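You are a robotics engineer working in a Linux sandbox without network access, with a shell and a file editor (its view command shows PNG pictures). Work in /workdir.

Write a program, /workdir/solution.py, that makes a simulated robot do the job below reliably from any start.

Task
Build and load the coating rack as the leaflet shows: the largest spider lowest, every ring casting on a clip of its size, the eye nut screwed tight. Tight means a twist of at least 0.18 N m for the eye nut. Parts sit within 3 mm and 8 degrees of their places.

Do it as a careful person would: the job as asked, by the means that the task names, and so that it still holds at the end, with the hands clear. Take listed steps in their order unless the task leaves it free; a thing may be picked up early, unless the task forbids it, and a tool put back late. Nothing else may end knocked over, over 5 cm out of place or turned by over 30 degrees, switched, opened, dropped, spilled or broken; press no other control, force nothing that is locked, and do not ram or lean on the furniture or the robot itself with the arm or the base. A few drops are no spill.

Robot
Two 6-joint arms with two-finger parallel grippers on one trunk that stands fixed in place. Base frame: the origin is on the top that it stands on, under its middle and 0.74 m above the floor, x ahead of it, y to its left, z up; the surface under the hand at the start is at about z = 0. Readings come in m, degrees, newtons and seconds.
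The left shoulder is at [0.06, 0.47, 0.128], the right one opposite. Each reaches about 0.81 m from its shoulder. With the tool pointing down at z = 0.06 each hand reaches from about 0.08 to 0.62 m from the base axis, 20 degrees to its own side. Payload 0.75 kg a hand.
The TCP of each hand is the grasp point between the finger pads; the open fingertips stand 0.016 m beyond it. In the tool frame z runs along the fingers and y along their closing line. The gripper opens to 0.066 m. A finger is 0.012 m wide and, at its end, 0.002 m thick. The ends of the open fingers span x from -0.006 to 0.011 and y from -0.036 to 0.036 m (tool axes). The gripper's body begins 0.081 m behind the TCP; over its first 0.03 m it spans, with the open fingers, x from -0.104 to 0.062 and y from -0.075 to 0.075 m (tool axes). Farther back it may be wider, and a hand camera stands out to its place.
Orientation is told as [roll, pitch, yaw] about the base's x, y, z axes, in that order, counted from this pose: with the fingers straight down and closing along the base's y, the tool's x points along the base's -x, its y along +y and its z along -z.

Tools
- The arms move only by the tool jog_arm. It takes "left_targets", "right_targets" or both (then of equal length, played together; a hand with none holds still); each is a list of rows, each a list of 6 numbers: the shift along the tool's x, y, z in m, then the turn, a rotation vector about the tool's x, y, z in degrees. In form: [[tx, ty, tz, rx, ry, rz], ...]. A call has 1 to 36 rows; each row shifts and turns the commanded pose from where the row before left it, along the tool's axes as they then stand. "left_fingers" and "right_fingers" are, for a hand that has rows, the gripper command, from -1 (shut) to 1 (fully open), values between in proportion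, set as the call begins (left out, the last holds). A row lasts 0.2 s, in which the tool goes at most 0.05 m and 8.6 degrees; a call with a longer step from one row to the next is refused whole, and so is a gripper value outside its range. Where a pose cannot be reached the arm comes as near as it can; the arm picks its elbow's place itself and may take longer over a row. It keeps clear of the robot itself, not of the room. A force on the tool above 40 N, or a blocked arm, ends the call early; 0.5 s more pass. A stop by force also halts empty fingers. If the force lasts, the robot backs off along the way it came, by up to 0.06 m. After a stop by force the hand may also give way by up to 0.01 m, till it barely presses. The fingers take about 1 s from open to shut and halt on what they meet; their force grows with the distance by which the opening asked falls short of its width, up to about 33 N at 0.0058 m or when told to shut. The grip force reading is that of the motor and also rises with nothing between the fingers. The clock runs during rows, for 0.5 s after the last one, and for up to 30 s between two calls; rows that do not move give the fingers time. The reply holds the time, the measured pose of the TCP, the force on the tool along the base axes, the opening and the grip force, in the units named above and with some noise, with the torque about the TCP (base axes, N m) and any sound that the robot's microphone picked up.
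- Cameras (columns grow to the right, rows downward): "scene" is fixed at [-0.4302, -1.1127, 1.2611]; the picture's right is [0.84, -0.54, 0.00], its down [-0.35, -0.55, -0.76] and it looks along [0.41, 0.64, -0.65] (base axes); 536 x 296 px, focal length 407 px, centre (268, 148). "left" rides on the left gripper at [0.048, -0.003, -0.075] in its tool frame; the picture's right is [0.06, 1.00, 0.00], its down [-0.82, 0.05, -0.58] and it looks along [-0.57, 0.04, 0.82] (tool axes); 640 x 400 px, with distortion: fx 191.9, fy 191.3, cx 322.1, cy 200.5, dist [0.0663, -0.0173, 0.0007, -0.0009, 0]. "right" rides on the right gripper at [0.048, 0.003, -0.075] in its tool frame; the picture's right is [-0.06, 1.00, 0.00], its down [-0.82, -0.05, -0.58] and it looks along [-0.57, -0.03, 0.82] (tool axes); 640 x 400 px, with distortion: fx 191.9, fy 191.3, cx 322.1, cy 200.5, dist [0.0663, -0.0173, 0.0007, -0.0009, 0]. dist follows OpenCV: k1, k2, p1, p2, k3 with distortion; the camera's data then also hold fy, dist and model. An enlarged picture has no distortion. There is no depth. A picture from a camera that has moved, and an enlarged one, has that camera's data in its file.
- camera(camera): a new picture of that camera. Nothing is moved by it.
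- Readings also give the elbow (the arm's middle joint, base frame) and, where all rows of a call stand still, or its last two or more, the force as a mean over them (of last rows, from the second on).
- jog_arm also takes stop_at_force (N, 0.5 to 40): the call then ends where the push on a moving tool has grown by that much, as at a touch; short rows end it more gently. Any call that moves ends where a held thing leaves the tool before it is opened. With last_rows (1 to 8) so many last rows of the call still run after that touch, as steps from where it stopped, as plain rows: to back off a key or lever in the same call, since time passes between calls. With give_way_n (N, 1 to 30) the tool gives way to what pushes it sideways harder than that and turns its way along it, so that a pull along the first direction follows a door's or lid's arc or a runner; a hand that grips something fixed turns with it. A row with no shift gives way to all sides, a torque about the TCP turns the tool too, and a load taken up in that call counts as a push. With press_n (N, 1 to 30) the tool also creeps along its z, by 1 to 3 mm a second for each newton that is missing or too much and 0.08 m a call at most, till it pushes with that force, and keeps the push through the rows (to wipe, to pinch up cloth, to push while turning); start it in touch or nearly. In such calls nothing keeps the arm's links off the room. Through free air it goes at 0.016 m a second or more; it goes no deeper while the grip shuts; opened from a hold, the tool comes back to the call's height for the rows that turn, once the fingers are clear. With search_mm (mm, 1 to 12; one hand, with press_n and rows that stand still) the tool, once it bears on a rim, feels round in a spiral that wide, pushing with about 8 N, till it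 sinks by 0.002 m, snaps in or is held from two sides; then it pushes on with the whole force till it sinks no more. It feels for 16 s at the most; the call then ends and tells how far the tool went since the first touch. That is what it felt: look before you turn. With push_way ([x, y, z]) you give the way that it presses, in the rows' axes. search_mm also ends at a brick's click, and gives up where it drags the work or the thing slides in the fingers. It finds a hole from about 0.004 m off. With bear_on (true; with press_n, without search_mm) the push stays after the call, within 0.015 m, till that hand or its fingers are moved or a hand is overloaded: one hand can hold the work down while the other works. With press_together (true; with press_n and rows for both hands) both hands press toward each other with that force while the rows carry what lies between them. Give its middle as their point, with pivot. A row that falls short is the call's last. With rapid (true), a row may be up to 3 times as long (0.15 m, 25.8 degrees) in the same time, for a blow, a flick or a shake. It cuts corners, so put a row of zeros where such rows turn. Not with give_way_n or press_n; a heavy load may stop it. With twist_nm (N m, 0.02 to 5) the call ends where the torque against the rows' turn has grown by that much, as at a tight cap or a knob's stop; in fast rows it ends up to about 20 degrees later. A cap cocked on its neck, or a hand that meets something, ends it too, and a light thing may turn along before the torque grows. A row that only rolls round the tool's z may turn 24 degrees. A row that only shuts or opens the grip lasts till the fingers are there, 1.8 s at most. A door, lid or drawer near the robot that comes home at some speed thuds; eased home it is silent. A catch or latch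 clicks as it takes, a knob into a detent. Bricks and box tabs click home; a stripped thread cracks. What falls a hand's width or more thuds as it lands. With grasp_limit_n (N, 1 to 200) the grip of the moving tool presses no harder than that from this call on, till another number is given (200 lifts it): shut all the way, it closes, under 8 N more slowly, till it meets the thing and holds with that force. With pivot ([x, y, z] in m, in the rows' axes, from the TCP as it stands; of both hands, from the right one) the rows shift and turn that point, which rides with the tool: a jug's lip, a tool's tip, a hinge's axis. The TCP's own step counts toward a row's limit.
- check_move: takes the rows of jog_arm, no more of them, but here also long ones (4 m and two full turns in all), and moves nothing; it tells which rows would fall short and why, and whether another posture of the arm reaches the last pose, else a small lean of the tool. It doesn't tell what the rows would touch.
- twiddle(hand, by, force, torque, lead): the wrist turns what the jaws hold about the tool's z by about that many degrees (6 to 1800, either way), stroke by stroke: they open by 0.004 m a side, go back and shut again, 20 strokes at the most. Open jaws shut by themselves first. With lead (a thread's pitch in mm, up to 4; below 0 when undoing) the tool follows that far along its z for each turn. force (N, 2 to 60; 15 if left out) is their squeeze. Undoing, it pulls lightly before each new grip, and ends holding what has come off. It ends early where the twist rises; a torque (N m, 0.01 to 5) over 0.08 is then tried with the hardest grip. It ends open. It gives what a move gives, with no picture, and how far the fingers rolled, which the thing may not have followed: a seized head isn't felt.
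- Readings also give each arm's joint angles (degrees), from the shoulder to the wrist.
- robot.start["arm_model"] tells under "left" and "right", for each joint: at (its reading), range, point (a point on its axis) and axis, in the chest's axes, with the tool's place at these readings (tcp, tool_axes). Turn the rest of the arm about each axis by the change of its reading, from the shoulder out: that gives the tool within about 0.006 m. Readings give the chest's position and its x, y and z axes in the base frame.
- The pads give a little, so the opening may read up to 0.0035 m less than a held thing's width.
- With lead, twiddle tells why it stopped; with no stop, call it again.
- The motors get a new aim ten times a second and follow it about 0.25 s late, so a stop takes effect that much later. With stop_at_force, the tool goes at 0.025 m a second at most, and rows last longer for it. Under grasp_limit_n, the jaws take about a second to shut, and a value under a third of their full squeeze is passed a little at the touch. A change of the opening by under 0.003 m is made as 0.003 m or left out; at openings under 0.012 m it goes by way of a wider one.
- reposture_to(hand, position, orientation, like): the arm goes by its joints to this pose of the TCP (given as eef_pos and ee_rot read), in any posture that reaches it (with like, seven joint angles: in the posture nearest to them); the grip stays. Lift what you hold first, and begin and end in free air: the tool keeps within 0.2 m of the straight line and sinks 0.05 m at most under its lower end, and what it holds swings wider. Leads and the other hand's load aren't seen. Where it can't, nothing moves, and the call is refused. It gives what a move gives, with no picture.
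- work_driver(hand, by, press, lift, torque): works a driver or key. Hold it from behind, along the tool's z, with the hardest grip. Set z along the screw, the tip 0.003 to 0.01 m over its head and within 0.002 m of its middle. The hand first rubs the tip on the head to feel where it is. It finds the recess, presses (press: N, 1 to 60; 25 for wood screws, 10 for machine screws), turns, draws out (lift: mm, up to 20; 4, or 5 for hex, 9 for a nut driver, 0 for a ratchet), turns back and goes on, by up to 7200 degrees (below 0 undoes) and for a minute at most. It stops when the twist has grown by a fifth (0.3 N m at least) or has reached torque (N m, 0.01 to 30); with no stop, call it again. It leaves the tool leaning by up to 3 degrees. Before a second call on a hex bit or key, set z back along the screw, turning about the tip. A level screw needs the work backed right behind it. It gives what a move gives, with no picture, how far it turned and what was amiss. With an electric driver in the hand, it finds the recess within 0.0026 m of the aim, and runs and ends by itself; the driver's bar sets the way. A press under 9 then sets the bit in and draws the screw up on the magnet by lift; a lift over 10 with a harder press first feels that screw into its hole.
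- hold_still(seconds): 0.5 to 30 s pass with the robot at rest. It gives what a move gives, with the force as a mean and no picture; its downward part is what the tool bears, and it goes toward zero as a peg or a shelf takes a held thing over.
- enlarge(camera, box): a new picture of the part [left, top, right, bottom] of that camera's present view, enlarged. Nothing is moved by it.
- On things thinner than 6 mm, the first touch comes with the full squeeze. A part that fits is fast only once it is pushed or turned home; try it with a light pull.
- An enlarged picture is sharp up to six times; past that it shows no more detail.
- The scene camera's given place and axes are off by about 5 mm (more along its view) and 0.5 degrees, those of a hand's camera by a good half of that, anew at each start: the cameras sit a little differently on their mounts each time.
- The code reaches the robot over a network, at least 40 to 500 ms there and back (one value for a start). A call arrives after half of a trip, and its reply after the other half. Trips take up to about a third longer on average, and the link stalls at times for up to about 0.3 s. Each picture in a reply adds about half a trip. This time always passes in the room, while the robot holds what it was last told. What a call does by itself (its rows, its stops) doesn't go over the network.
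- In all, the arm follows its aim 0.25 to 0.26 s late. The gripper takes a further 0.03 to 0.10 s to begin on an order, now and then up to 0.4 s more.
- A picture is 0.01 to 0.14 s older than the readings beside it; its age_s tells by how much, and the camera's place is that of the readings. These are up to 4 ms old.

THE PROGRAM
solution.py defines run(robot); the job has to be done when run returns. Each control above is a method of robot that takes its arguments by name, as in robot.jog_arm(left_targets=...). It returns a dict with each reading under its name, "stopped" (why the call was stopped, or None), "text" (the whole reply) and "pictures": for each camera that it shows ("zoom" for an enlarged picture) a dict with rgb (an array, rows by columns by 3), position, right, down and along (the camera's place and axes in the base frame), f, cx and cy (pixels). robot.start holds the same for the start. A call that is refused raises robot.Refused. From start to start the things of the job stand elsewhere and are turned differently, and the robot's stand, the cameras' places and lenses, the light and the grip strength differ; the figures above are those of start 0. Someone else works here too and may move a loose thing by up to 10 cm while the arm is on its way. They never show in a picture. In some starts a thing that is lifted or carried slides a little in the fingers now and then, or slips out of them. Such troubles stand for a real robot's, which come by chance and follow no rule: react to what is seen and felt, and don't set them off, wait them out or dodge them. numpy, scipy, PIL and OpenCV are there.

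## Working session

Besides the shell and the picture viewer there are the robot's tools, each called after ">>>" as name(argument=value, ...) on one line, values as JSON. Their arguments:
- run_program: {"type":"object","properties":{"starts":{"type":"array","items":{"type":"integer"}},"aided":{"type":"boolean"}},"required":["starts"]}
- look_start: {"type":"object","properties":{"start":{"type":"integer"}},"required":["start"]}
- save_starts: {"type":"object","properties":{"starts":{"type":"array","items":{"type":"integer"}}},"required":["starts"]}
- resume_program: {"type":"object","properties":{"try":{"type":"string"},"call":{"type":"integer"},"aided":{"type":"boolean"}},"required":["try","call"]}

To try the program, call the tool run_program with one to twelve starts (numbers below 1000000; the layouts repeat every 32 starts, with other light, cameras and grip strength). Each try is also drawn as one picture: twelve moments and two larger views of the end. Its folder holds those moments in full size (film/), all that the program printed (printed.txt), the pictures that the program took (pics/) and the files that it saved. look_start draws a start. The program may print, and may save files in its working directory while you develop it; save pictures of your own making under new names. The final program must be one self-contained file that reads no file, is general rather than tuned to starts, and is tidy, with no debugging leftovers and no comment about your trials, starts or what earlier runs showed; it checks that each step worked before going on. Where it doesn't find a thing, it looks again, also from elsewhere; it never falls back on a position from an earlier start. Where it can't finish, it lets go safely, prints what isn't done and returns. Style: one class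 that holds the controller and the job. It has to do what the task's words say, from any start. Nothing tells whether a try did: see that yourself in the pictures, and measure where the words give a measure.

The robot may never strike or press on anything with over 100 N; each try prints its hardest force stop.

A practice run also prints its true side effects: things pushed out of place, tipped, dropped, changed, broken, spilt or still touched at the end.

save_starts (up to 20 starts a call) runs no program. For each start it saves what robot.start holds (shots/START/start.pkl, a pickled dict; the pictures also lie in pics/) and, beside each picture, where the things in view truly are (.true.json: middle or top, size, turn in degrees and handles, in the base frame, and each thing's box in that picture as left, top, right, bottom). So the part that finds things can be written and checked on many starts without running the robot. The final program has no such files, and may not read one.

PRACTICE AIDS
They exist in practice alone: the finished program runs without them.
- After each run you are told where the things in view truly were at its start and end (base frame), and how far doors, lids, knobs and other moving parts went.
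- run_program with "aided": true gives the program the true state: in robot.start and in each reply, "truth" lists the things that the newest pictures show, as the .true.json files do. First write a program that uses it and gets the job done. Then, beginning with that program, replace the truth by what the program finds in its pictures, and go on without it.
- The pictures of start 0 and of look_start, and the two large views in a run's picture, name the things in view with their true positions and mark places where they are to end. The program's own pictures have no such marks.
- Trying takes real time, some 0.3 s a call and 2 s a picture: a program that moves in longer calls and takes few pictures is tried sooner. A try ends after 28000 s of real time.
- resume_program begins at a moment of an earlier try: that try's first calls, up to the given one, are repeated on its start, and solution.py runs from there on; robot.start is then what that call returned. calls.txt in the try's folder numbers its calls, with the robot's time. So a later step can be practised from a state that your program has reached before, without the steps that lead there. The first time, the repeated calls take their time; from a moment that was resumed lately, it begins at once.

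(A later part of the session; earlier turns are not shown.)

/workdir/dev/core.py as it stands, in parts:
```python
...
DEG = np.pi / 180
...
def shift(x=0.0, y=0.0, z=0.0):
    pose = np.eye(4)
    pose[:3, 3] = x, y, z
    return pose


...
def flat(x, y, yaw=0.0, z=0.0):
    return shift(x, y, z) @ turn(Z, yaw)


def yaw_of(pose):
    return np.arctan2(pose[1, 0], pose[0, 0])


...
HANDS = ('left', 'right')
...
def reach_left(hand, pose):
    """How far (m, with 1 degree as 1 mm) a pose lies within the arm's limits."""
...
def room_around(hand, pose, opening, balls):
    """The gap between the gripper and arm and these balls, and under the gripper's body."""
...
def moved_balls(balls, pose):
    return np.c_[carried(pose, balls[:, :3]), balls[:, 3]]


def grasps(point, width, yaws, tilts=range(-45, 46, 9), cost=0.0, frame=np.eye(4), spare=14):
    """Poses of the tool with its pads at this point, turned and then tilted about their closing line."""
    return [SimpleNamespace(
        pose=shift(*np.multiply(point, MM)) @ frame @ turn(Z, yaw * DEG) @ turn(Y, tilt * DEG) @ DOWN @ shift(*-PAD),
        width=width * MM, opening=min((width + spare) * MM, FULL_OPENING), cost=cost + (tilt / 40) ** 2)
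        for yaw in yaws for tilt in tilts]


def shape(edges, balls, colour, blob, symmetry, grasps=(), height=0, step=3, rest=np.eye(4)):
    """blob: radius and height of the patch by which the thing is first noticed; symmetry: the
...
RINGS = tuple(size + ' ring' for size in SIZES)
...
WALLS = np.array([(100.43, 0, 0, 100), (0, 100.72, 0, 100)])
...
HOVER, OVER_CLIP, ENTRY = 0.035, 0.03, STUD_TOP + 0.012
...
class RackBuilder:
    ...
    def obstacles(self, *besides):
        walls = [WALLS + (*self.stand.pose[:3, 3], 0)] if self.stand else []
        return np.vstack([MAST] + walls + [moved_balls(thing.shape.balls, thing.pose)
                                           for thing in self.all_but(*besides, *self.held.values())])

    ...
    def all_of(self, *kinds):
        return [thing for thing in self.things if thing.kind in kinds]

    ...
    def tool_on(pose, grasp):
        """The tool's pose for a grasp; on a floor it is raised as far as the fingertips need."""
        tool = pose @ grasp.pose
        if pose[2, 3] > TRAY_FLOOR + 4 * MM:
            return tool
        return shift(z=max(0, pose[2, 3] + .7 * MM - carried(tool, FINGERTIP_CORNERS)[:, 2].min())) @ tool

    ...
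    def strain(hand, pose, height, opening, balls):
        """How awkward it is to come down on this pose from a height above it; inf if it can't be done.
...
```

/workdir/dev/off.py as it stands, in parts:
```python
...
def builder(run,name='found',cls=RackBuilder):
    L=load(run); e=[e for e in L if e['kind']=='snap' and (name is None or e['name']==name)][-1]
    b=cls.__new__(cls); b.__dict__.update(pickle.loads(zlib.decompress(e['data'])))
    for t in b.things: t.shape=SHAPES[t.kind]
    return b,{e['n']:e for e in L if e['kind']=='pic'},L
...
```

```bash
cd /workdir; cat src/a_geom.py src/d_motion.py
```

```text
"""Builds and loads the coating rack with two arms and their hand cameras.

Every thing is found by fitting its known outline to edges in the pictures. The joint and
camera errors are calibrated on the stand and the tray first. Each part is then measured
before the grip, in the fingers, and again where it ends.
"""
import itertools
from types import SimpleNamespace

import cv2
import numpy as np
from numpy.linalg import inv, norm
from scipy.ndimage import gaussian_filter1d, grey_closing, maximum_filter
from scipy.spatial.distance import cdist
from scipy.spatial.transform import Rotation

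MM = 1e-3
DEG = np.pi / 180
X, Y, Z = np.eye(3)


# ---------------------------------------------------------------- poses (4 x 4 matrices)

def shift(x=0.0, y=0.0, z=0.0):
    pose = np.eye(4)
    pose[:3, 3] = x, y, z
    return pose


def turn(axis, angle):
    pose = np.eye(4)
    pose[:3, :3] = cv2.Rodrigues(np.asarray(axis, float) * angle)[0]
    return pose


def from_twist(twist):
    return shift(*twist[:3]) @ turn(twist[3:], 1.0)


def to_twist(pose):
    return np.r_[pose[:3, 3], Rotation.from_matrix(pose[:3, :3]).as_rotvec()]


def from_axes(position, axes):
    pose = shift(*position)
    pose[:3, :3] = Rotation.from_matrix(np.transpose(axes)).as_matrix()
    return pose


def flat(x, y, yaw=0.0, z=0.0):
    return shift(x, y, z) @ turn(Z, yaw)


def yaw_of(pose):
    return np.arctan2(pose[1, 0], pose[0, 0])


def carried(pose, points):
    return points @ pose[:3, :3].T + pose[:3, 3]


def unit(vectors):
    return vectors / np.maximum(norm(vectors, axis=-1, keepdims=True), 1e-12)


def apart(a, b):
    """Distance between two poses, seen from above."""
    return norm(a[:2, 3] - b[:2, 3])


# ---------------------------------------------------------------- the arms

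HANDS = ('left', 'right')
OTHER = {'left': 'right', 'right': 'left'}
SENSE = {'left': -1, 'right': 1}
SHOULDER = {'left': np.array([0.06, 0.47, 0.128]), 'right': np.array([0.06, -0.47, 0.128])}
UPPER_ARM, FOREARM, HAND_LENGTH = np.array([0.0595, 0, 0.3]), 0.3, 0.1998
ELBOW_HEEL, LONGEST_REACH = np.array([-0.01, 0, 0.3]), 0.597
JOINT_LOW = np.array([-120, -95, 15, -150, 12, -168]) * DEG
JOINT_HIGH = np.array([120, 66, 168, 150, 121, 168]) * DEG
DOWN = turn(Y, np.pi)
FULL_OPENING = 0.066
FINGERTIP = 0.0165
FINGERTIP_CORNERS = np.array([(-0.0025, 0, FINGERTIP), (0.0085, 0, FINGERTIP)])
PAD = np.array([0.003, 0, 0.0115])
MOUNT = {hand: from_axes((0.0475, 0.0028 * s, -0.0753),
                         [(-0.0597 * s, 0.9982, 0), (-0.8168, -0.0489 * s, -0.5748),
                          (-0.5738, -0.0343 * s, 0.8183)]) for hand, s in SENSE.items()}
# Boxes round the gripper in mm (x, |y|, z from and to); the first four ride on a finger.
GRIPPER_BOXES = MM * np.array([
    (-3, 9, 0, 5, 9, 16.5), (-8, 12, 0, 10, -2, 9), (-18, 20, 0, 20, -24, -2),
    (-29, 33, 0, 27, -72, -24), (-25, 25, 0, 79, -102, -70), (20, 65, 0, 11, -94, -67),
    (-120, -20, 0, 25, -140, -89), (-38, 38, 0, 38, -228, -100)])
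GAP_WORTH = np.array([3, 2.5, 1.5, 1.2, 1, 1, 1, 1])


def chain(hand, q):
    """The tool's pose, and a point on each joint's axis with that axis' direction."""
    s = SENSE[hand]
    links = (SHOULDER[hand], 0 * Z, UPPER_ARM, FOREARM * Z, 0 * Z, 0 * Z)
    pose, points, axes = np.eye(4), [], []
    for link, axis, angle in zip(links, (s * Z, Y, Y, s * Z, Y, s * Z), q):
        pose = pose @ shift(*link) @ turn(axis, angle)
        points.append(pose[:3, 3])
        axes.append(pose[:3, :3] @ axis)
    return pose @ shift(z=HAND_LENGTH), np.array(points), np.array(axes)


def jacobian(hand, q, point=None):
    pose, points, axes = chain(hand, q)
    point = pose[:3, 3] if point is None else point
    return np.hstack([np.cross(axes, point - points), axes]).T


def gravity_levers(hand, q):
    return -jacobian(hand, q, carried(chain(hand, q)[0], -0.13 * Z))[2]


def wrist_of(hand, pose):
    return pose[:3, 3] - HAND_LENGTH * pose[:3, 2] - SHOULDER[hand]


def solve_joints(hand, pose):
    """Joint angles with the elbow up; a pose beyond reach gives the stretched arm."""
    wrist, upper = wrist_of(hand, pose), norm(UPPER_ARM)
    out, length = norm(wrist[:2]), norm(wrist)
    bend = np.arccos(min(1.0, (upper ** 2 + length ** 2 - FOREARM ** 2) / (2 * upper * length)))
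    first = np.arctan2(out, wrist[2]) - bend
    second = np.arctan2(out - upper * np.sin(first), wrist[2] - upper * np.cos(first))
    first -= np.arctan2(UPPER_ARM[0], UPPER_ARM[2])
    bearing = np.arctan2(wrist[1], wrist[0])
    rest = turn(Y, -second) @ turn(Z, -bearing) @ pose
    s = SENSE[hand]
    return np.array([s * bearing, first, second - first, s * np.arctan2(rest[1, 2], rest[0, 2]),
                     np.arccos(np.clip(rest[2, 2], -1, 1)), s * np.arctan2(rest[2, 1], -rest[2, 0])])


def reach_left(hand, pose):
    """How far (m, with 1 degree as 1 mm) a pose lies within the arm's limits."""
    spare = LONGEST_REACH - norm(wrist_of(hand, pose))
    if spare < 0:
        return spare
    q = solve_joints(hand, pose)
    return min(spare, np.min(np.minimum(q - JOINT_LOW, JOINT_HIGH - q)) / DEG * MM)


def leaned(hand, pose):
    """The pose, leaning toward the shoulder just as far as the arm needs to get there."""
    across = unit(np.cross(pose[:3, 3] - SHOULDER[hand], Z))
    place = shift(*pose[:3, 3])
    for _ in range(40):
        if norm(wrist_of(hand, pose)) <= LONGEST_REACH:
            break
        pose = place @ turn(across, 2 * DEG) @ inv(place) @ pose
    return pose


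def facing(eye, target, yaw):
    """The tool's pose that puts the camera at `eye` with `target` in the clear part of its view."""
    pose = turn(Z, yaw) @ DOWN
    have, want = pose[:3, :3] @ unit(np.array([-.14, 0, 1])), unit(np.subtract(target, eye))
    axis = np.cross(have, want)
    swing = turn(unit(axis), np.arctan2(norm(axis), have @ want))
    return shift(*eye) @ swing @ pose @ shift(-MOUNT['left'][0, 3], 0, -MOUNT['left'][2, 3])


def room_around(hand, pose, opening, balls):
    """The gap between the gripper and arm and these balls, and under the gripper's body."""
    boxes = GRIPPER_BOXES.copy()
    boxes[:4, 2:4] += opening / 2
    local = carried(inv(pose), balls[:, :3])
    local[:, 1] = np.abs(local[:, 1])
    near = norm(local, axis=1) < .28 + balls[:, 3]
    outside = np.maximum(boxes[:, 0::2] - local[near, None], local[near, None] - boxes[:, 1::2])
    gaps = (norm(np.maximum(outside, 0), axis=2) - balls[near, 3:]) * GAP_WORTH
    q = solve_joints(hand, pose)
    elbow, wrist = chain(hand, q)[1][2:4]
    heel = SHOULDER[hand] + carried(turn(Z, SENSE[hand] * q[0]) @ turn(Y, q[1]), ELBOW_HEEL)
    arm = cdist(np.vstack([heel, np.linspace(elbow, wrist, 8)]), balls[:, :3]) - balls[:, 3] - .04
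    body = boxes[3:].copy()
    body[:, 2] = -body[:, 3]
    floor = pose[2, 3] + np.minimum(body[:, 0::2] * pose[2, :3], body[:, 1::2] * pose[2, :3]).sum(1)
    return min(gaps.min(initial=1.0), arm.min(), floor.min())


# ---------------------------------------------------------------- the controller and the job

# Spread of the joints' offsets, of their sag and of the camera's seat, and of one look's noise.
ERROR_SPREAD = np.r_[np.array([1, 1.5, 1.5, 3, 3, 3]) * DEG, .001, .02, .03, .15, .15, .001,
                     .003, .003, .004, .01, .01, .01]
LOOK_NOISE = np.repeat([.25 * MM, .08 * DEG], 3)
FINGER_NOISE = np.repeat([.15 * MM, .4 * DEG], 3)
# How far a thing may be from where it is expected: shifts and turns about the room's axes.
ROUGHLY = np.array([.02, .02, .015, .07, .07, .3])
LOOSELY = np.array([.03, .03, .0007, .01, .01, .5])
RESTING = np.array([.01, .01, .0015, .006, .006, .3])
LEANING = np.array([.01, .01, .002, .25, .25, .3])
PROPPED = np.array([.01, .01, .006, .1, .1, .3])
ON_TABLE = np.array([.01, .01, .0001, .002, .002, .3])
ON_POST = np.array([.002, .002, .0015, .02, .02, .2])
IN_FINGERS = np.array([.003, .003, .002, .05, .05, .05])
HOVER, OVER_CLIP, ENTRY = 0.035, 0.03, STUD_TOP + 0.012
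# Farther from the camera than this, a thing's place is too unsure.
CLEAR_SIGHT = 0.62
# How a fallen ring may lie: the height of its middle above the floor there, and its lean.
FALLEN = ([(height * MM, X, 0) for height in (2.5, 8.5, 14.5, 20)]
          + [(10 * MM, axis, lean * DEG) for axis in (X, Y) for lean in (-25, 25)]
          + [(14 * MM, X, lean * DEG) for lean in (-55, 55)])
RELAY_COST, SPIDER_PLAY = 3.0, 2 * DEG
# Small shifts and turns that free a part which catches on the post.
WIGGLES = [np.eye(4)] + [flat(x * MM, y * MM, yaw * DEG) for x, y, yaw in (
    (2, 0, 4), (0, 2, -4), (-2, 0, 4), (0, -2, -4), (0, 0, 0))]
# Where the nut feels for the stud.
SPIRAL = [shift(*1.2 * MM * k ** .5 * np.array([np.cos(1.4 * k), np.sin(1.4 * k)])) for k in range(18)]
# The nut: how high its base stands when it meets the thread, the thread's pitch, how far the
# wrist turns either way, and the twist (N m) to reach, with a margin over the 0.18 asked.
THREAD_START, PITCH, WRIST_RANGE, TIGHT = STUD_TOP - 0.0075, 1.25 * MM, 160 * DEG, 0.24
ON_EYE = shift(z=0.04) @ DOWN
# What is to be found at the start, and later on, when a sleeve may have fallen on its side.
LAID_OUT = {SPIDERS: 3, ('collar',): 1, ('spacer',): 3, NUTS: 1}
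STOCK = {('tray',): 1, RINGS: 12, SPIDERS: 3, COLLARS: 1, NUTS: 1, SPACERS: 3}
RINGS_BY_SIZE = {(kind,): 4 for kind in RINGS}
SEARCH_PLACES = {
    'left': ((.28, .28), (.18, .15), (.42, .40), (.30, .0), (.45, .1), (.15, .4), (.3, .6)),
    'right': ((.30, -.15), (.47, -.35), (.18, -.42), (.62, -.28), (.46, .0), (.33, -.5), (.15, -.1),
              (.55, -.6), (.3, .1))}


class RackBuilder:
    """Drives both arms, keeps track of the things on the table and does the job.

    A step that fails raises RuntimeError; the step above it tries again or gives up.
    """

    def __init__(self, robot):
        self.robot = robot
        self.reply = robot.start
        self.aim = {hand: self.reading(hand) for hand in HANDS}
        self.aim_unsure = dict.fromkeys(HANDS, True)
        self.lag_learned = {hand: np.zeros((3, 6)) for hand in HANDS}
        self.errors = {hand: np.zeros(18) for hand in HANDS}
        self.lens = {hand: robot.start['pictures'][hand] for hand in HANDS}
        self.told_mount = {hand: inv(self.reading(hand)) @ self.told_camera(self.lens[hand])
                           for hand in HANDS}
        self.held = dict.fromkeys(HANDS)
        self.stand, self.things, self.sightings = None, [], []
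        self.last_seen, self.failed_ways = [], []
        self.nut_tight = False
        self.random = np.random.default_rng(1)

    # ------------------------------------------------------------ where the arms are

    def reading(self, hand):
        pose = shift(*self.reply[hand + '_eef_pos'])
        pose[:3, :3] = Rotation.from_euler('xyz', self.reply[hand + '_ee_rot'], degrees=True).as_matrix()
        return pose @ DOWN

    @staticmethod
    def told_camera(picture):
        return from_axes(picture['position'], [picture[axis] for axis in ('right', 'down', 'along')])

    def joints(self, hand):
        return solve_joints(hand, self.reading(hand))

    def joint_errors(self, hand, q):
        return self.errors[hand][:6] + self.errors[hand][6:12] * gravity_levers(hand, q)

    def tool(self, hand, q=None):
        """Where the tool truly is at these (or the present) joint readings."""
        q = self.joints(hand) if q is None else q
        return chain(hand, q + self.joint_errors(hand, q))[0]

    def joints_for(self, hand, pose):
        q = solve_joints(hand, leaned(hand, pose))
        return np.clip(q - self.joint_errors(hand, q - self.joint_errors(hand, q)), JOINT_LOW, JOINT_HIGH)

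    def mount(self, hand):
        return MOUNT[hand] @ from_twist(self.errors[hand][12:])

    def opening(self, hand):
        return self.reply[hand + '_gripper_width']

    def bearing(self, hand):
        """Whether the hand presses on something, beyond what the joints' friction feigns."""
        return self.reply[hand + '_wrist_force'][2] > 10

    # ------------------------------------------------------------ moving

    def lag(self, hand, q, way):
        """Command minus reading while each joint slides `way` (-1, 1), or rests mid-play (0)."""
        out = norm(wrist_of(hand, chain(hand, q)[0])[:2])
        level = np.sin(q[1] + q[2])
        low = np.array([-.12, .39 - 4.85 * out, -.8 * level, -.13, -.16, -.12]) * DEG
        high = np.array([.12, .34 - 1.55 * out, -.1 * level, .13, .16, .12]) * DEG
        low, high = low + self.lag_learned[hand][-1], high + self.lag_learned[hand][1]
        return (high + low) / 2 + way * (high - low) / 2

    def drive(self, hand, commands, pace=1.0, rest=3, **options):
        """Sends the arm through these joint commands; False if something stopped it."""
        rows = []
        for q in commands:
            target = chain(hand, q)[0]
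            way = to_twist(inv(self.aim[hand]) @ target)
            count = int(max(norm(way[:3]) / .035, norm(way[3:]) / (7.5 * DEG)) / pace) + 1
            for left in range(count, 0, -1):
                step = to_twist(inv(self.aim[hand]) @ target) / left
                self.aim[hand] = self.aim[hand] @ from_twist(step)
                rows.append(np.r_[step[:3], step[3:] / DEG].tolist())
        rows += [[0.0] * 6] * rest
        for first in range(0, len(rows), 36):
            self.reply = self.robot.jog_arm(**{hand + '_targets': rows[first:first + 36]}, **options)
            if self.reply['stopped'] or 'out of reach' in self.reply['text']:
                self.lose_aim(hand)
                return False
        return True

    def lose_aim(self, hand):
        q = self.joints(hand)
        self.aim[hand] = chain(hand, q + self.lag(hand, q, 0))[0]
        self.aim_unsure[hand] = True

    def aim_at(self, hand, q):
        """Gives the arm a joint command close to its present one. Unlike rows, this is absolute."""
        aim = chain(hand, q)[0]
        try:
            self.reply = self.robot.reposture_to(
                hand=hand, position=aim[:3, 3].tolist(), like=(np.insert(q, 2, 0) / DEG).tolist(),
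                orientation=Rotation.from_matrix((aim @ DOWN)[:3, :3]).as_euler('xyz', True).tolist())
        except self.robot.Refused:
            return self.drive(hand, [q])
        self.aim[hand], self.aim_unsure[hand] = aim, False
        if self.reply['stopped']:
            self.lose_aim(hand)
        return not self.reply['stopped']

    def follow(self, hand, path, **options):
        """Takes the joint readings along this path, with the friction's lag made up for."""
        path = [self.joints(hand)] + list(path)
        ways = [np.clip((b - a) / (.1 * DEG), -1, 1) for a, b in zip(path, path[1:])]
        commands = [q + self.lag(hand, q, way) for q, way in zip(path, ways[:1] + ways)]
        return self.drive(hand, commands, **options)

    def straight(self, hand, start, goal, step=.02):
        way = to_twist(inv(start) @ goal)
        count = int(max(norm(way[:3]) / step, norm(way[3:]) / (6 * DEG))) + 1
        return [self.joints_for(hand, start @ from_twist(way * k / count)) for k in range(1, count + 1)]

    def glide(self, hand, goal, pace=.4, **options):
        return self.follow(hand, self.straight(hand, self.tool(hand), goal, .03 * pace), pace=pace,
                           **options)

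    def rise(self, hand, height, pace=.5):
        return self.glide(hand, shift(z=height) @ self.tool(hand), pace)

    def settle(self, hand, goal, within=.5 * MM, tries=8):
        """Nudges the joints that are off, and learns their play, until the tool is at the goal."""
        wanted, extra = self.joints_for(hand, goal), np.zeros((3, 6))
        effect = jacobian(hand, wanted) * np.array([1, 1, .7, .07, .07, .07])[:, None]
        damped = np.linalg.solve(effect.T @ effect + .02 ** 2 * np.eye(6), effect.T @ effect)
        for count in range(tries):
            q = self.joints(hand)
            if norm(effect @ (wanted - q)) < within * (1 + count / 8):
                return True
            if self.bearing(hand):
                return False
            step = damped @ (wanted - q)
            way = np.sign(step).astype(int) * (norm(effect, axis=0) * np.abs(step) > .4 * within)
            target = q + step * np.abs(way)
            if not self.aim_at(hand, target + self.lag(hand, q, way) + extra[way, range(6)]):
                return False
            short = np.clip(target - self.joints(hand), -.3 * DEG, .3 * DEG)
            for side in (-1, 1):
                extra[side] += .3 * short * (way == side)
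                learned = self.lag_learned[hand][side] + .2 * short * (way == side)
                self.lag_learned[hand][side] = np.clip(learned, -.8 * DEG, .8 * DEG)
        if norm(effect @ (wanted - self.joints(hand))) < 3 * within:
            return True
        self.lag_learned[hand] /= 2
        return False

    def obstacles(self, *besides):
        walls = [WALLS + (*self.stand.pose[:3, 3], 0)] if self.stand else []
        return np.vstack([MAST] + walls + [moved_balls(thing.shape.balls, thing.pose)
                                           for thing in self.all_but(*besides, *self.held.values())])

    def room_to_pass(self, hand, pose, balls):
        gap = room_around(hand, pose, self.opening(hand), balls)
        thing = self.held[hand]
        if thing:
            load = moved_balls(thing.shape.balls, pose @ thing.grip)
            gap = min(gap, np.min(cdist(load[:, :3], balls[:, :3]) - balls[:, 3] - load[:, 3:]))
        return gap

    def travel(self, hand, goal):
        """Up, across at the lowest height that clears everything known, and down to the goal."""
        if self.aim_unsure[hand] and self.tool(hand)[2, 3] > .06:
            self.aim_at(hand, solve_joints(hand, self.aim[hand]))
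        start, balls, best = self.tool(hand), self.obstacles(), (-np.inf, None)
        for swing_delay, height in itertools.product((1, .4, 2.5), (.07, .12, .17, .21, .25, .3, .35)):
            ends = [shift(z=max(0, height - end[2, 3])) @ end for end in (start, goal)]
            up, down = self.straight(hand, start, ends[0]), self.straight(hand, goal, ends[1])[::-1]
            count = int(np.abs((down[0] - up[-1]) * (1.8, 1.8, 1.3, 1, 1, 1)).max() / (7 * DEG)) + 2
            shares = np.linspace(0, 1, 2 * count - 1)[:, None] ** (swing_delay, 1, 1, 1, 1, 1)
            across = up[-1] + shares * (down[0] - up[-1])
            poses = [self.tool(hand, q) for q in across]
            gap = min(min(self.room_to_pass(hand, pose, balls), pose[2, 3] - .03) for pose in poses)
            if gap > best[0] + MM:
                best = (gap, up + list(across[2::2]) + down[1:] + [self.joints_for(hand, goal)])
            if gap > .02:
                break
        if not self.follow(hand, best[1], rest=4):
            raise RuntimeError(f'the {hand} arm was stopped on its way')

    def park(self, hand):
        goal = flat(.25, SHOULDER[hand][1], z=.27) @ DOWN
        if norm(self.tool(hand)[:3, 3] - goal[:3, 3]) > .05:
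            self.travel(hand, goal)

    def set_fingers(self, hand, opening):
        command = float(np.clip(2 * opening / FULL_OPENING - 1, -1, 1))
        self.drive(hand, [], rest=2, **{hand + '_fingers': command})
```

```bash
cd /workdir; ls runs | tail -30; cat runs/065_start343/printed.txt | head -30; ls runs/065_start343; cat runs/065_start347/printed.txt
```

```text
061_start328
062_start330
062_start331
062_start332
062_start333
062_start334
062_start335
062_start336
062_start337
062_start338
062_start339
062_start340
062_start341
063_start333
063_start59
064_start327
064_start333
064_start59
065_start342
065_start343
065_start344
065_start345
065_start346
065_start347
065_start348
065_start349
065_start354
065_start356
065_start359
065_start365
Trying again: the spacer is not where it was.
Looking again: no hand can bring the spacer from where it was seen.
Looking again: no hand can bring the spacer from where it was seen.
Looking again: no hand can bring the spacer from where it was seen.
Looking again: no hand can bring the spacer from where it was seen.
Looking again: no hand can bring the spacer from where it was seen.
Looking again: no hand can bring the spacer from where it was seen.
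Looking again: no hand can bring the spacer from where it was seen.
Looking again: no hand can bring the spacer from where it was seen.
Looking again: no hand can bring the spacer from where it was seen.
Looking again: no hand can bring the spacer from where it was seen.
Looking again: no hand can bring the spacer from where it was seen.
Looking again: no hand can bring the spacer from where it was seen.
Looking again: no hand can bring the spacer from where it was seen.
Stopping: the spacer would not go to its place.
Not done: 1 x spacer not fitted, 1 x collar not fitted, 1 x small spider not fitted, 4 x small ring not fitted, eye nut not tight.
calls.txt
film
film.png
pics
printed.txt
solution.py
Trying again: the spacer is not where it was.
Trying again: the spacer is not in the fingers.
While looking: could not find every spacer or lying spacer.
Trying again: the large spider does not sit right.
Trying again: the large spider does not sit right.
Trying again: the large spider does not sit right.
Trying again: the large spider does not sit right.
Trying again: the large spider does not sit right.
Trying again: the large spider does not sit right.
Trying again: the large spider does not sit right.
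Trying again: the large spider does not sit right.
Trying again: the large spider does not sit right.
Trying again: the large spider does not sit right.
Trying again: the large spider does not sit right.
Trying again: the large spider does not sit right.
Trying again: the large spider has shifted in the fingers.
Trying again: the right arm was stopped on its way.
Trying again: the right arm was stopped on its way.
While looking: could not find every large spider or medium spider or small spider.
While looking: could not find every large spider or medium spider or small spider.
While looking: could not find every large spider or medium spider or small spider.
Stopping: no further large spider is to be found.
Not done: 2 x spacer not fitted, 1 x collar not fitted, 1 x large spider not fitted, 1 x medium spider not fitted, 1 x small spider not fitted, 4 x large ring not fitted, 4 x medium ring not fitted, 4 x small ring not fitted, eye nut not tight.
```

```bash
cd /workdir/dev; cat > s1.py <<'E'
from off import *
b,P,L=builder('059_start215')
for t in b.things:
    if t.kind not in RINGS: print(t.kind,t.pose[:3,3].round(3),round(yaw_of(t.pose)/DEG))
sp=b.all_of('spacer')[0]
sp.pose=flat(.687,-.161)
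balls=b.obstacles(sp)
leaf=b.all_of('leaflet')[0]
lb=moved_balls(leaf.shape.balls,leaf.pose)
print('leaf balls range',lb[:,:3].min(0),lb[:,:3].max(0))
walls=WALLS+(*b.stand.pose[:3,3],0)
res=[]
for hand in HANDS:
  for g in grasps((0,0,9.5),23,range(0,360,10),range(-81,82,9)):
    pose=b.tool_on(sp.pose,g)
    poses=(pose,shift(z=HOVER)@pose)
    reach=min(reach_left(hand,p) for p in poses)
    if reach>0:
        res.append((min(room_around(hand,p,g.opening,balls) for p in poses),reach,min(room_around(hand,p,g.opening,lb) for p in poses),min(room_around(hand,p,g.opening,walls) for p in poses),hand,np.degrees(np.arctan2(pose[1,2],pose[0,2])),np.degrees(np.arccos(-pose[2,2])),pose[2,0]))
res.sort(reverse=True)
for r in res[:25]: print(np.round(np.array(r[:4])*1e3,1),r[4],np.round(r[5:],2))
E
python s1.py
```

```text
stand [0.31 0.06 0.  ] 1
tray [0.28 0.3  0.  ] 1
leaflet [ 0.49  0.08 -0.  ] 4
medium spider [ 0.24 -0.32 -0.  ] -37
large spider [ 0.29 -0.17 -0.  ] -44
small spider [ 0.45 -0.15 -0.  ] -44
collar [ 0.41 -0.37 -0.  ] 0
spacer [ 0.41 -0.28  0.  ] 0
spacer [ 0.65 -0.22  0.  ] 0
spacer [ 0.47 -0.44  0.  ] 0
nut [ 0.48 -0.33  0.  ] -100
leaf balls range [ 0.49 -0.12  0.  ] [0.69 0.29 0.24]
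[13.4 10.6 13.4 13.4] right [50.   45.   -0.71]
[ 9.1  5.4 12.2  9.1] right [50.   36.    0.59]
[ 5.5 12.9  5.5  5.5] right [50.   54.   -0.81]
[5.5 8.7 5.5 5.5] right [60.   54.   -0.81]
[ 5.3 13.3  5.3 13.4] right [40.   45.   -0.71]
[5.  0.7 9.  5. ] right [50.   36.   -0.59]
[ 1.4  9.2  1.4 18.5] right [40.   36.    0.59]
[1.3 5.7 5.5 5.5] right [40.   54.   -0.81]
[1.2 7.8 1.2 3.1] right [40.   36.   -0.59]
[ 0.8  6.  13.4  0.8] right [60.   45.   -0.71]
[-6.4 13.9 -6.4 -6.4] right [40.   45.    0.71]
[-6.4 11.2 -6.4 -6.4] right [50.   45.    0.71]
[-6.4  6.7 -6.4 -6.4] right [60.   45.    0.71]
[-7.  12.4 -7.  13.4] right [30.   45.   -0.71]
[-7.   1.6  5.5 -7. ] right [70.   54.   -0.81]
[-7.7 10.3 -7.7 -6.4] right [-0.   45.    0.71]
[-7.7  9.7 -7.7 13.4] right [ 0.   45.   -0.71]
[-8.   2.7 -8.  18.5] right [-0.   36.    0.59]
[-8.1 12.1 -8.1  5.5] right [ 0.   54.   -0.81]
[-8.5  9.2 -8.5  2.7] right [30.   36.   -0.59]
[-8.9 12.8 -8.9 13.4] right [10.   45.   -0.71]
[-9.   7.1 -9.   6.1] right [10.   36.   -0.59]
[-10.1  13.  -10.1 -10.1] right [50.   63.   -0.89]
[-10.1  12.2 -10.1 -10.1] right [ 0.   63.   -0.89]
[-10.1   8.8 -10.1 -10.1] right [60.   63.   -0.89]
```

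```bash
cd /workdir/dev; nproc; ls -d ../runs/*/log.pkl | wc -l; ls -d ../runs/05[0-9]*/log.pkl ../runs/06*/log.pkl | xargs -n1 dirname | xargs -n1 basename | tr '\n' ' '; cat full.py; cat rest.py; cat wrap.py
```

```text
2
173
050_start57 050_start58 050_start59 050_start60 050_start61 050_start62 050_start63 050_start64 050_start65 050_start66 050_start67 050_start68 051_start58 053_start68 054_start68 055_start200 055_start201 055_start202 055_start203 055_start204 055_start205 055_start206 055_start207 055_start208 055_start209 055_start210 055_start211 056_start201 057_start201 058_start201 059_start150 059_start201 059_start212 059_start213 059_start214 059_start215 059_start216 059_start217 059_start218 059_start219 059_start220 059_start221 061_start322 061_start324 061_start328 063_start333 063_start59 064_start327 064_start333 064_start59 def experiment(b): b.run()
def experiment(b):
    n=[sum(t.fitted for t in b.things)]; inst=b.install
    def install(kinds,*a):
        if n[0]>0:
            n[0]-=1; return [t for t in b.all_of(*kinds) if t.fitted][0]
        return inst(kinds,*a)
    b.__class__=type('R',(Dev,),dict(survey=lambda s:None,install=lambda s,k,*a:install(k,*a)))
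    b.run()


# ---- development wrapper
import pickle, time, traceback, base64, zlib
np.set_printoptions(precision=1,suppress=True,linewidth=170)
class Spy:
    def __init__(s,robot): s.r=robot; s.log=[]; s.n=0; s.start=robot.start; s.Refused=robot.Refused; s.truth=robot.start.get('truth')
    def __getattr__(s,name):
        f=getattr(s.r,name)
        def g(**kw):
            s.n+=1; r=f(**kw); s.truth=r.get('truth') or s.truth
            if name not in ('camera','enlarge'):
                s.log.append(dict(kind='call',n=s.n,name=name,kw=kw,r={k:v for k,v in r.items() if k not in('pictures','truth')}))
                if 'out of reach' in r['text']: print('  #',s.n,[l[50:160] for l in r['text'].split('\n') if 'out of reach' in l])
                if r.get('stopped') or 'icrophone' in r['text'] or 'sound' in r['text']: print('  #',s.n,name,'STOPPED' if r.get('stopped') else '',r.get('stopped'),[l for l in r['text'].split('\n') if 'sound' in l or 'icrophone' in l])
            return r
        return g
def tw(T): return to_twist(T)*[1e3,1e3,1e3,57.3,57.3,57.3]
class Dev(RackBuilder):
    def photograph(s,hand,*a,**k):
        p=super().photograph(hand,*a,**k); p['n']=s.robot.n
        s.robot.log.append(dict(kind='pic',n=p['n'],pic={k:v for k,v in p.items() if k not in('image','rgb')},jpg=cv2.imencode('.jpg',p['rgb'],[1,97,cv2.IMWRITE_JPEG_SAMPLING_FACTOR,cv2.IMWRITE_JPEG_SAMPLING_FACTOR_444])[1],cam=s.camera(p),truth=s.robot.truth)); return p
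    def measure(s,picture,thing,*a,**k):
        before=s.pose_of(thing); f=super().measure(picture,thing,*a,**k)
        s.robot.log.append(dict(kind='fit',n=picture['n'],what=thing.kind,before=before,pose=f.pose,share=f.share,count=f.count,uv=(f.outline.uv*(max(1,picture["f"]*NUT_PIXEL/norm(s.camera(picture)[:3,3]-f.pose[:3,3])) if thing.kind in NUTS else 1)).astype("f2") if f.count else None,good=f.good if f.count else None))
        return f
    def settle(s,hand,goal,*a,**k):
        n=s.robot.n; ok=super().settle(hand,goal,*a,**k)
        s.robot.log.append(dict(kind='settle',n=s.robot.n,calls=s.robot.n-n,ok=ok,err=tw(inv(goal)@s.tool(hand)))); return ok
    def plan(s,*a,**k):
        w=super().plan(*a,**k)
        if w is None: return w
        P=w.goal.pose@w.grasp.pose
        s.note('plan',thing=w.thing.kind,hand=w.hand,cost=w.cost,tilt=np.arccos(min(1,-P[2,2]))/DEG,at=w.thing.pose,goal=w.goal)
        print('%s%s '%(''.join(x[0] for x in w.thing.kind.split()).upper(),('' if w.goal.seat is not None else '>')+('e' if 'ring' in w.thing.kind and 42<=w.index<60 else 'w' if 'ring' in w.thing.kind and w.index>=60 else '')),end='')
        return w
    def way_aside(s,things):
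        w=super().way_aside(things)
        if w: s.note('plan',thing=w.thing.kind,hand=w.hand,cost=w.cost,tilt=0,at=w.thing.pose,goal=w.goal); print('%d aside:%s '%(s.robot.n,w.thing.kind),end='')
        return w
    def note(s,what,**k): s.robot.log.append(dict(kind='note',n=s.robot.n,what=what,**k))
    def confirm(s,hand,thing,seen,others):
        s.note('confirm',thing=thing.kind,off=None if seen is None else tw(inv(thing.pose)@seen))
        if seen is None: print(' [%d unseen %s]'%(s.robot.n,thing.kind))
        super().confirm(hand,thing,seen,others)
    def check_grip(s,hand):
        t=s.held[hand]; g=t.grip; super().check_grip(hand); d=tw(t.grip@inv(g)); s.note('grip',thing=t.kind,off=d)
        if norm(d[:3])>5 or norm(d[3:])>9: print(' [%d grip %s]'%(s.robot.n,d))
    def move_rack(s,mark,seen):
        a=s.stand.pose; super().move_rack(mark,seen); d=tw(inv(a)@s.stand.pose); s.note('rack',off=d)
        if norm(d[:3])>5 or abs(d[5])>3: print(' [%d rack %s]'%(s.robot.n,d))
    def identify_fallen(s,p,*a):
        r=super().identify_fallen(p,*a); t=r[1]
        s.note('fallen',thing=t.kind,share=r[0],pose=t.pose)
        return r
    def press_nut(s,hand,pose):
        z=super().press_nut(hand,pose); print('<%.1f %.0fN>'%((z-THREAD_START)/MM,s.reply[hand+'_wrist_force'][2]),end=''); return z
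    def find_rack(s,hand): print(' [%d find rack]'%s.robot.n); super().find_rack(hand)
    def put_away(s,hand): print(' [%d put away]'%s.robot.n); super().put_away(hand)
    tq=[]
    def stroke(s,hand,running,step):
        s.tq=[]; r=super().stroke(hand,running,step); s.note('stroke',tq=s.tq)
        print('|',end='')
        if r or max(s.tq,default=0)>.15: print(' '.join('%.0f'%(x*100) for x in s.tq[-8:]),'base %.2f'%np.median(running))
        return r
    def roll(s,*a): r=super().roll(*a); s.tq.append(r); s.note('roll',F=s.reply[a[0]+'_wrist_force'],tq=r); return r
    def survey(s): super().survey(); s.snap('found')
    def install(s,kinds,*a):
        s.snap('%d'%sum(t.fitted for t in s.things)); return super().install(kinds,*a)
    def snap(s,name):
        d={k:v for k,v in s.__dict__.items() if k not in('robot','reply','lens')}
        d['reply']={k:v for k,v in s.reply.items() if k not in('pictures','truth')}
        d['lens']={h:dict(p,rgb=None) for h,p in s.lens.items()}
        for _,_,_,f in s.sightings: f.outline=f.good=None
        sh=[t.shape for t in s.things]
        for t in s.things: t.shape=None
        s.robot.log.append(dict(kind='snap',n=s.robot.n,name=name,data=zlib.compress(pickle.dumps(d))))
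        for t,x in zip(s.things,sh): t.shape=x
    def restore(s,data):
        s.__dict__.update(pickle.loads(zlib.decompress(base64.b64decode(data))))
        for t in s.things: t.shape=SHAPES[t.kind]
        for p in s.lens.values(): p['rgb']=np.zeros((400,640,3),'u1')
        s.__dict__.setdefault('nut_tight',False); s.__dict__.setdefault('failed_ways',[]); s.last_seen=list(np.reshape(s.last_seen,(-1,2)))
        if not hasattr(s,'reply'): s.reply=s.robot.r.start if 'left_eef_pos' in s.robot.r.start else s.robot.hold_still(seconds=.5)
    def show(s):
        for h in HANDS: e=s.errors[h]; print(h,'off',e[:6]/DEG,'sag',e[6:12],'mount',e[12:]*[1e3,1e3,1e3,57,57,57])
        print('; '.join('%s %s %.0f'%(t.kind,(s.middle(t)*1e3).round().astype(int),yaw_of(t.pose)/DEG) for t in s.things if 'ring' not in t.kind), ''.join(t.kind[0] for t in s.things if 'ring' in t.kind))
def run(robot):
    t=time.process_time()
    if 'STATE' in globals():
        b=Dev.__new__(Dev); b.robot=Spy(robot); b.robot.n=STATE_N; b.restore(STATE)
    else: b=Dev(Spy(robot))
    try: experiment(b)
    except Exception: traceback.print_exc(file=__import__('sys').stdout)
    print('cpu',round(time.process_time()-t),'calls',b.robot.n)
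    pickle.dump(b.robot.log,open('log.pkl','wb'))
```

```bash
cd /workdir/dev; cat > s2.py <<'E'
from off import *
import glob,time
runs=[f'050_start{n}' for n in range(57,69)]+[f'055_start{n}' for n in range(200,212)]+[f'059_start{n}' for n in range(212,222)]
rng=np.random.default_rng(0)
stats={}; bad=[]
t0=time.time()
for run in runs[int(sys.argv[1])::2]:
    try: b,P,L=builder(run)
    except Exception as e: print(run,'no',e); continue
    del P,L
    b.failed_ways=[]
    for t in b.things:
        if t.kind in RINGS or t.kind in('stand','tray','leaflet'): continue
        p0=t.pose; balls=b.obstacles(t)
        for k in range(10):
            a=rng.uniform(0,2*np.pi); d=rng.uniform(.04,.1)
            t.pose=shift(d*np.cos(a),d*np.sin(a))@p0
            load=moved_balls(t.shape.balls,t.pose)
            if np.min(cdist(load[:,:3],balls[:,:3])-balls[:,3]-load[:,3:])<.01 or t.pose[0,3]>b.stand.pose[0,3]+.40: continue
            ok=any(b.strain(h,b.tool_on(t.pose,g),HOVER,g.opening,balls)<np.inf for h in HANDS[::-1] for g in t.shape.grasps)
            s=stats.setdefault(t.kind,[0,0]); s[0]+=1; s[1]+=not ok
            if not ok: bad.append((run,t.kind,p0,t.pose.copy(),balls))
        t.pose=p0
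print(stats,time.time()-t0)
pickle.dump(bad,open('/tmp/bad%s.pkl'%sys.argv[1],'wb'))
E
python s2.py 0 & python s2.py 1; wait
```

```text
{'medium spider': [134, 0], 'small spider': [79, 0], 'large spider': [99, 0], 'collar': [122, 0], 'spacer': [376, 0], 'nut': [33, 1], 'lying nut': [81, 4]} 3.2738139629364014
{'medium spider': [128, 0], 'small spider': [68, 1], 'large spider': [100, 0], 'spacer': [377, 0], 'collar': [123, 0], 'nut': [38, 0], 'lying nut': [73, 0]} 3.4236505031585693
```

```bash
cd /workdir/dev; sed -i 's/range(10)/range(150)/' s2.py; python s2.py 0 & python s2.py 1; wait; cat > s3.py <<'E'
from off import *
bad=pickle.load(open('/tmp/bad0.pkl','rb'))+pickle.load(open('/tmp/bad1.pkl','rb'))
import collections
d=collections.defaultdict(list)
for run,kind,p0,p,balls in bad: d[kind,run,tuple(p0[:2,3].round(2))].append(p[:2,3])
for k,v in sorted(d.items()): print(k,len(v),np.mean(v,0))
E
python s3.py
```

```text
{'medium spider': [1961, 0], 'small spider': [1131, 13], 'large spider': [1373, 0], 'spacer': [5525, 14], 'collar': [1746, 1], 'nut': [556, 18], 'lying nut': [1176, 0]} 32.6680748462677
{'medium spider': [2037, 0], 'small spider': [1172, 0], 'large spider': [1352, 0], 'collar': [1778, 30], 'spacer': [5734, 11], 'nut': [551, 13], 'lying nut': [1248, 19]} 36.48219966888428
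('collar', '050_start66', (np.float64(0.58), np.float64(-0.29))) 30 [ 0.6  -0.23]
('collar', '055_start210', (np.float64(0.44), np.float64(-0.46))) 1 [ 0.43 -0.37]
('lying nut', '050_start64', (np.float64(0.6), np.float64(-0.14))) 18 [ 0.66 -0.1 ]
('lying nut', '055_start207', (np.float64(0.43), np.float64(-0.43))) 1 [ 0.48 -0.37]
('nut', '050_start57', (np.float64(0.48), np.float64(-0.34))) 1 [ 0.4  -0.37]
('nut', '050_start58', (np.float64(0.57), np.float64(-0.26))) 4 [ 0.55 -0.3 ]
('nut', '050_start62', (np.float64(0.41), np.float64(-0.27))) 1 [ 0.44 -0.23]
('nut', '050_start63', (np.float64(0.36), np.float64(-0.3))) 1 [ 0.44 -0.27]
('nut', '050_start65', (np.float64(0.47), np.float64(-0.35))) 5 [ 0.47 -0.35]
('nut', '055_start210', (np.float64(0.46), np.float64(-0.36))) 6 [ 0.47 -0.36]
('nut', '055_start211', (np.float64(0.44), np.float64(-0.29))) 6 [ 0.41 -0.3 ]
('nut', '059_start217', (np.float64(0.48), np.float64(-0.34))) 2 [ 0.5  -0.28]
('nut', '059_start218', (np.float64(0.57), np.float64(-0.25))) 5 [ 0.5  -0.25]
('small spider', '050_start63', (np.float64(0.59), np.float64(-0.07))) 13 [ 0.65 -0.01]
('spacer', '055_start204', (np.float64(0.67), np.float64(-0.12))) 14 [ 0.69 -0.06]
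('spacer', '059_start215', (np.float64(0.64), np.float64(-0.22))) 11 [ 0.65 -0.14]
```

```bash
cd /workdir/dev; cat > s3.py <<'E'
from off import *
bad=pickle.load(open('/tmp/bad0.pkl','rb'))+pickle.load(open('/tmp/bad1.pkl','rb'))
import collections
b=RackBuilder
d=collections.defaultdict(list)
par={'spacer':((0,0,9.5),23),'collar':((0,0,6.5),27),'small spider':((0,0,12.5),24)}
for run,kind,p0,p,balls in bad:
    if kind not in par: continue
    r=[]
    for yaws,tilts in ((range(0,360,15),range(-45,46,9)),(range(0,360,10),range(-45,46,9)),(range(0,360,15),range(-63,64,9)),(range(0,360,5),range(-72,73,6))):
        r.append(any(b.strain(h,b.tool_on(p,g),HOVER,g.opening,balls)<np.inf for h in ['right'] for g in grasps(*par[kind],yaws,tilts)))
    d[kind,run].append(r)
for k,v in sorted(d.items()): print(k,len(v),np.sum(v,0))
E
python s3.py
```

```text
('collar', '050_start66') 30 [ 3  4  8 12]
('collar', '055_start210') 1 [1 1 1 1]
('small spider', '050_start63') 13 [0 0 9 9]
('spacer', '055_start204') 14 [0 0 8 8]
('spacer', '059_start215') 11 [ 5  8 11 11]
```

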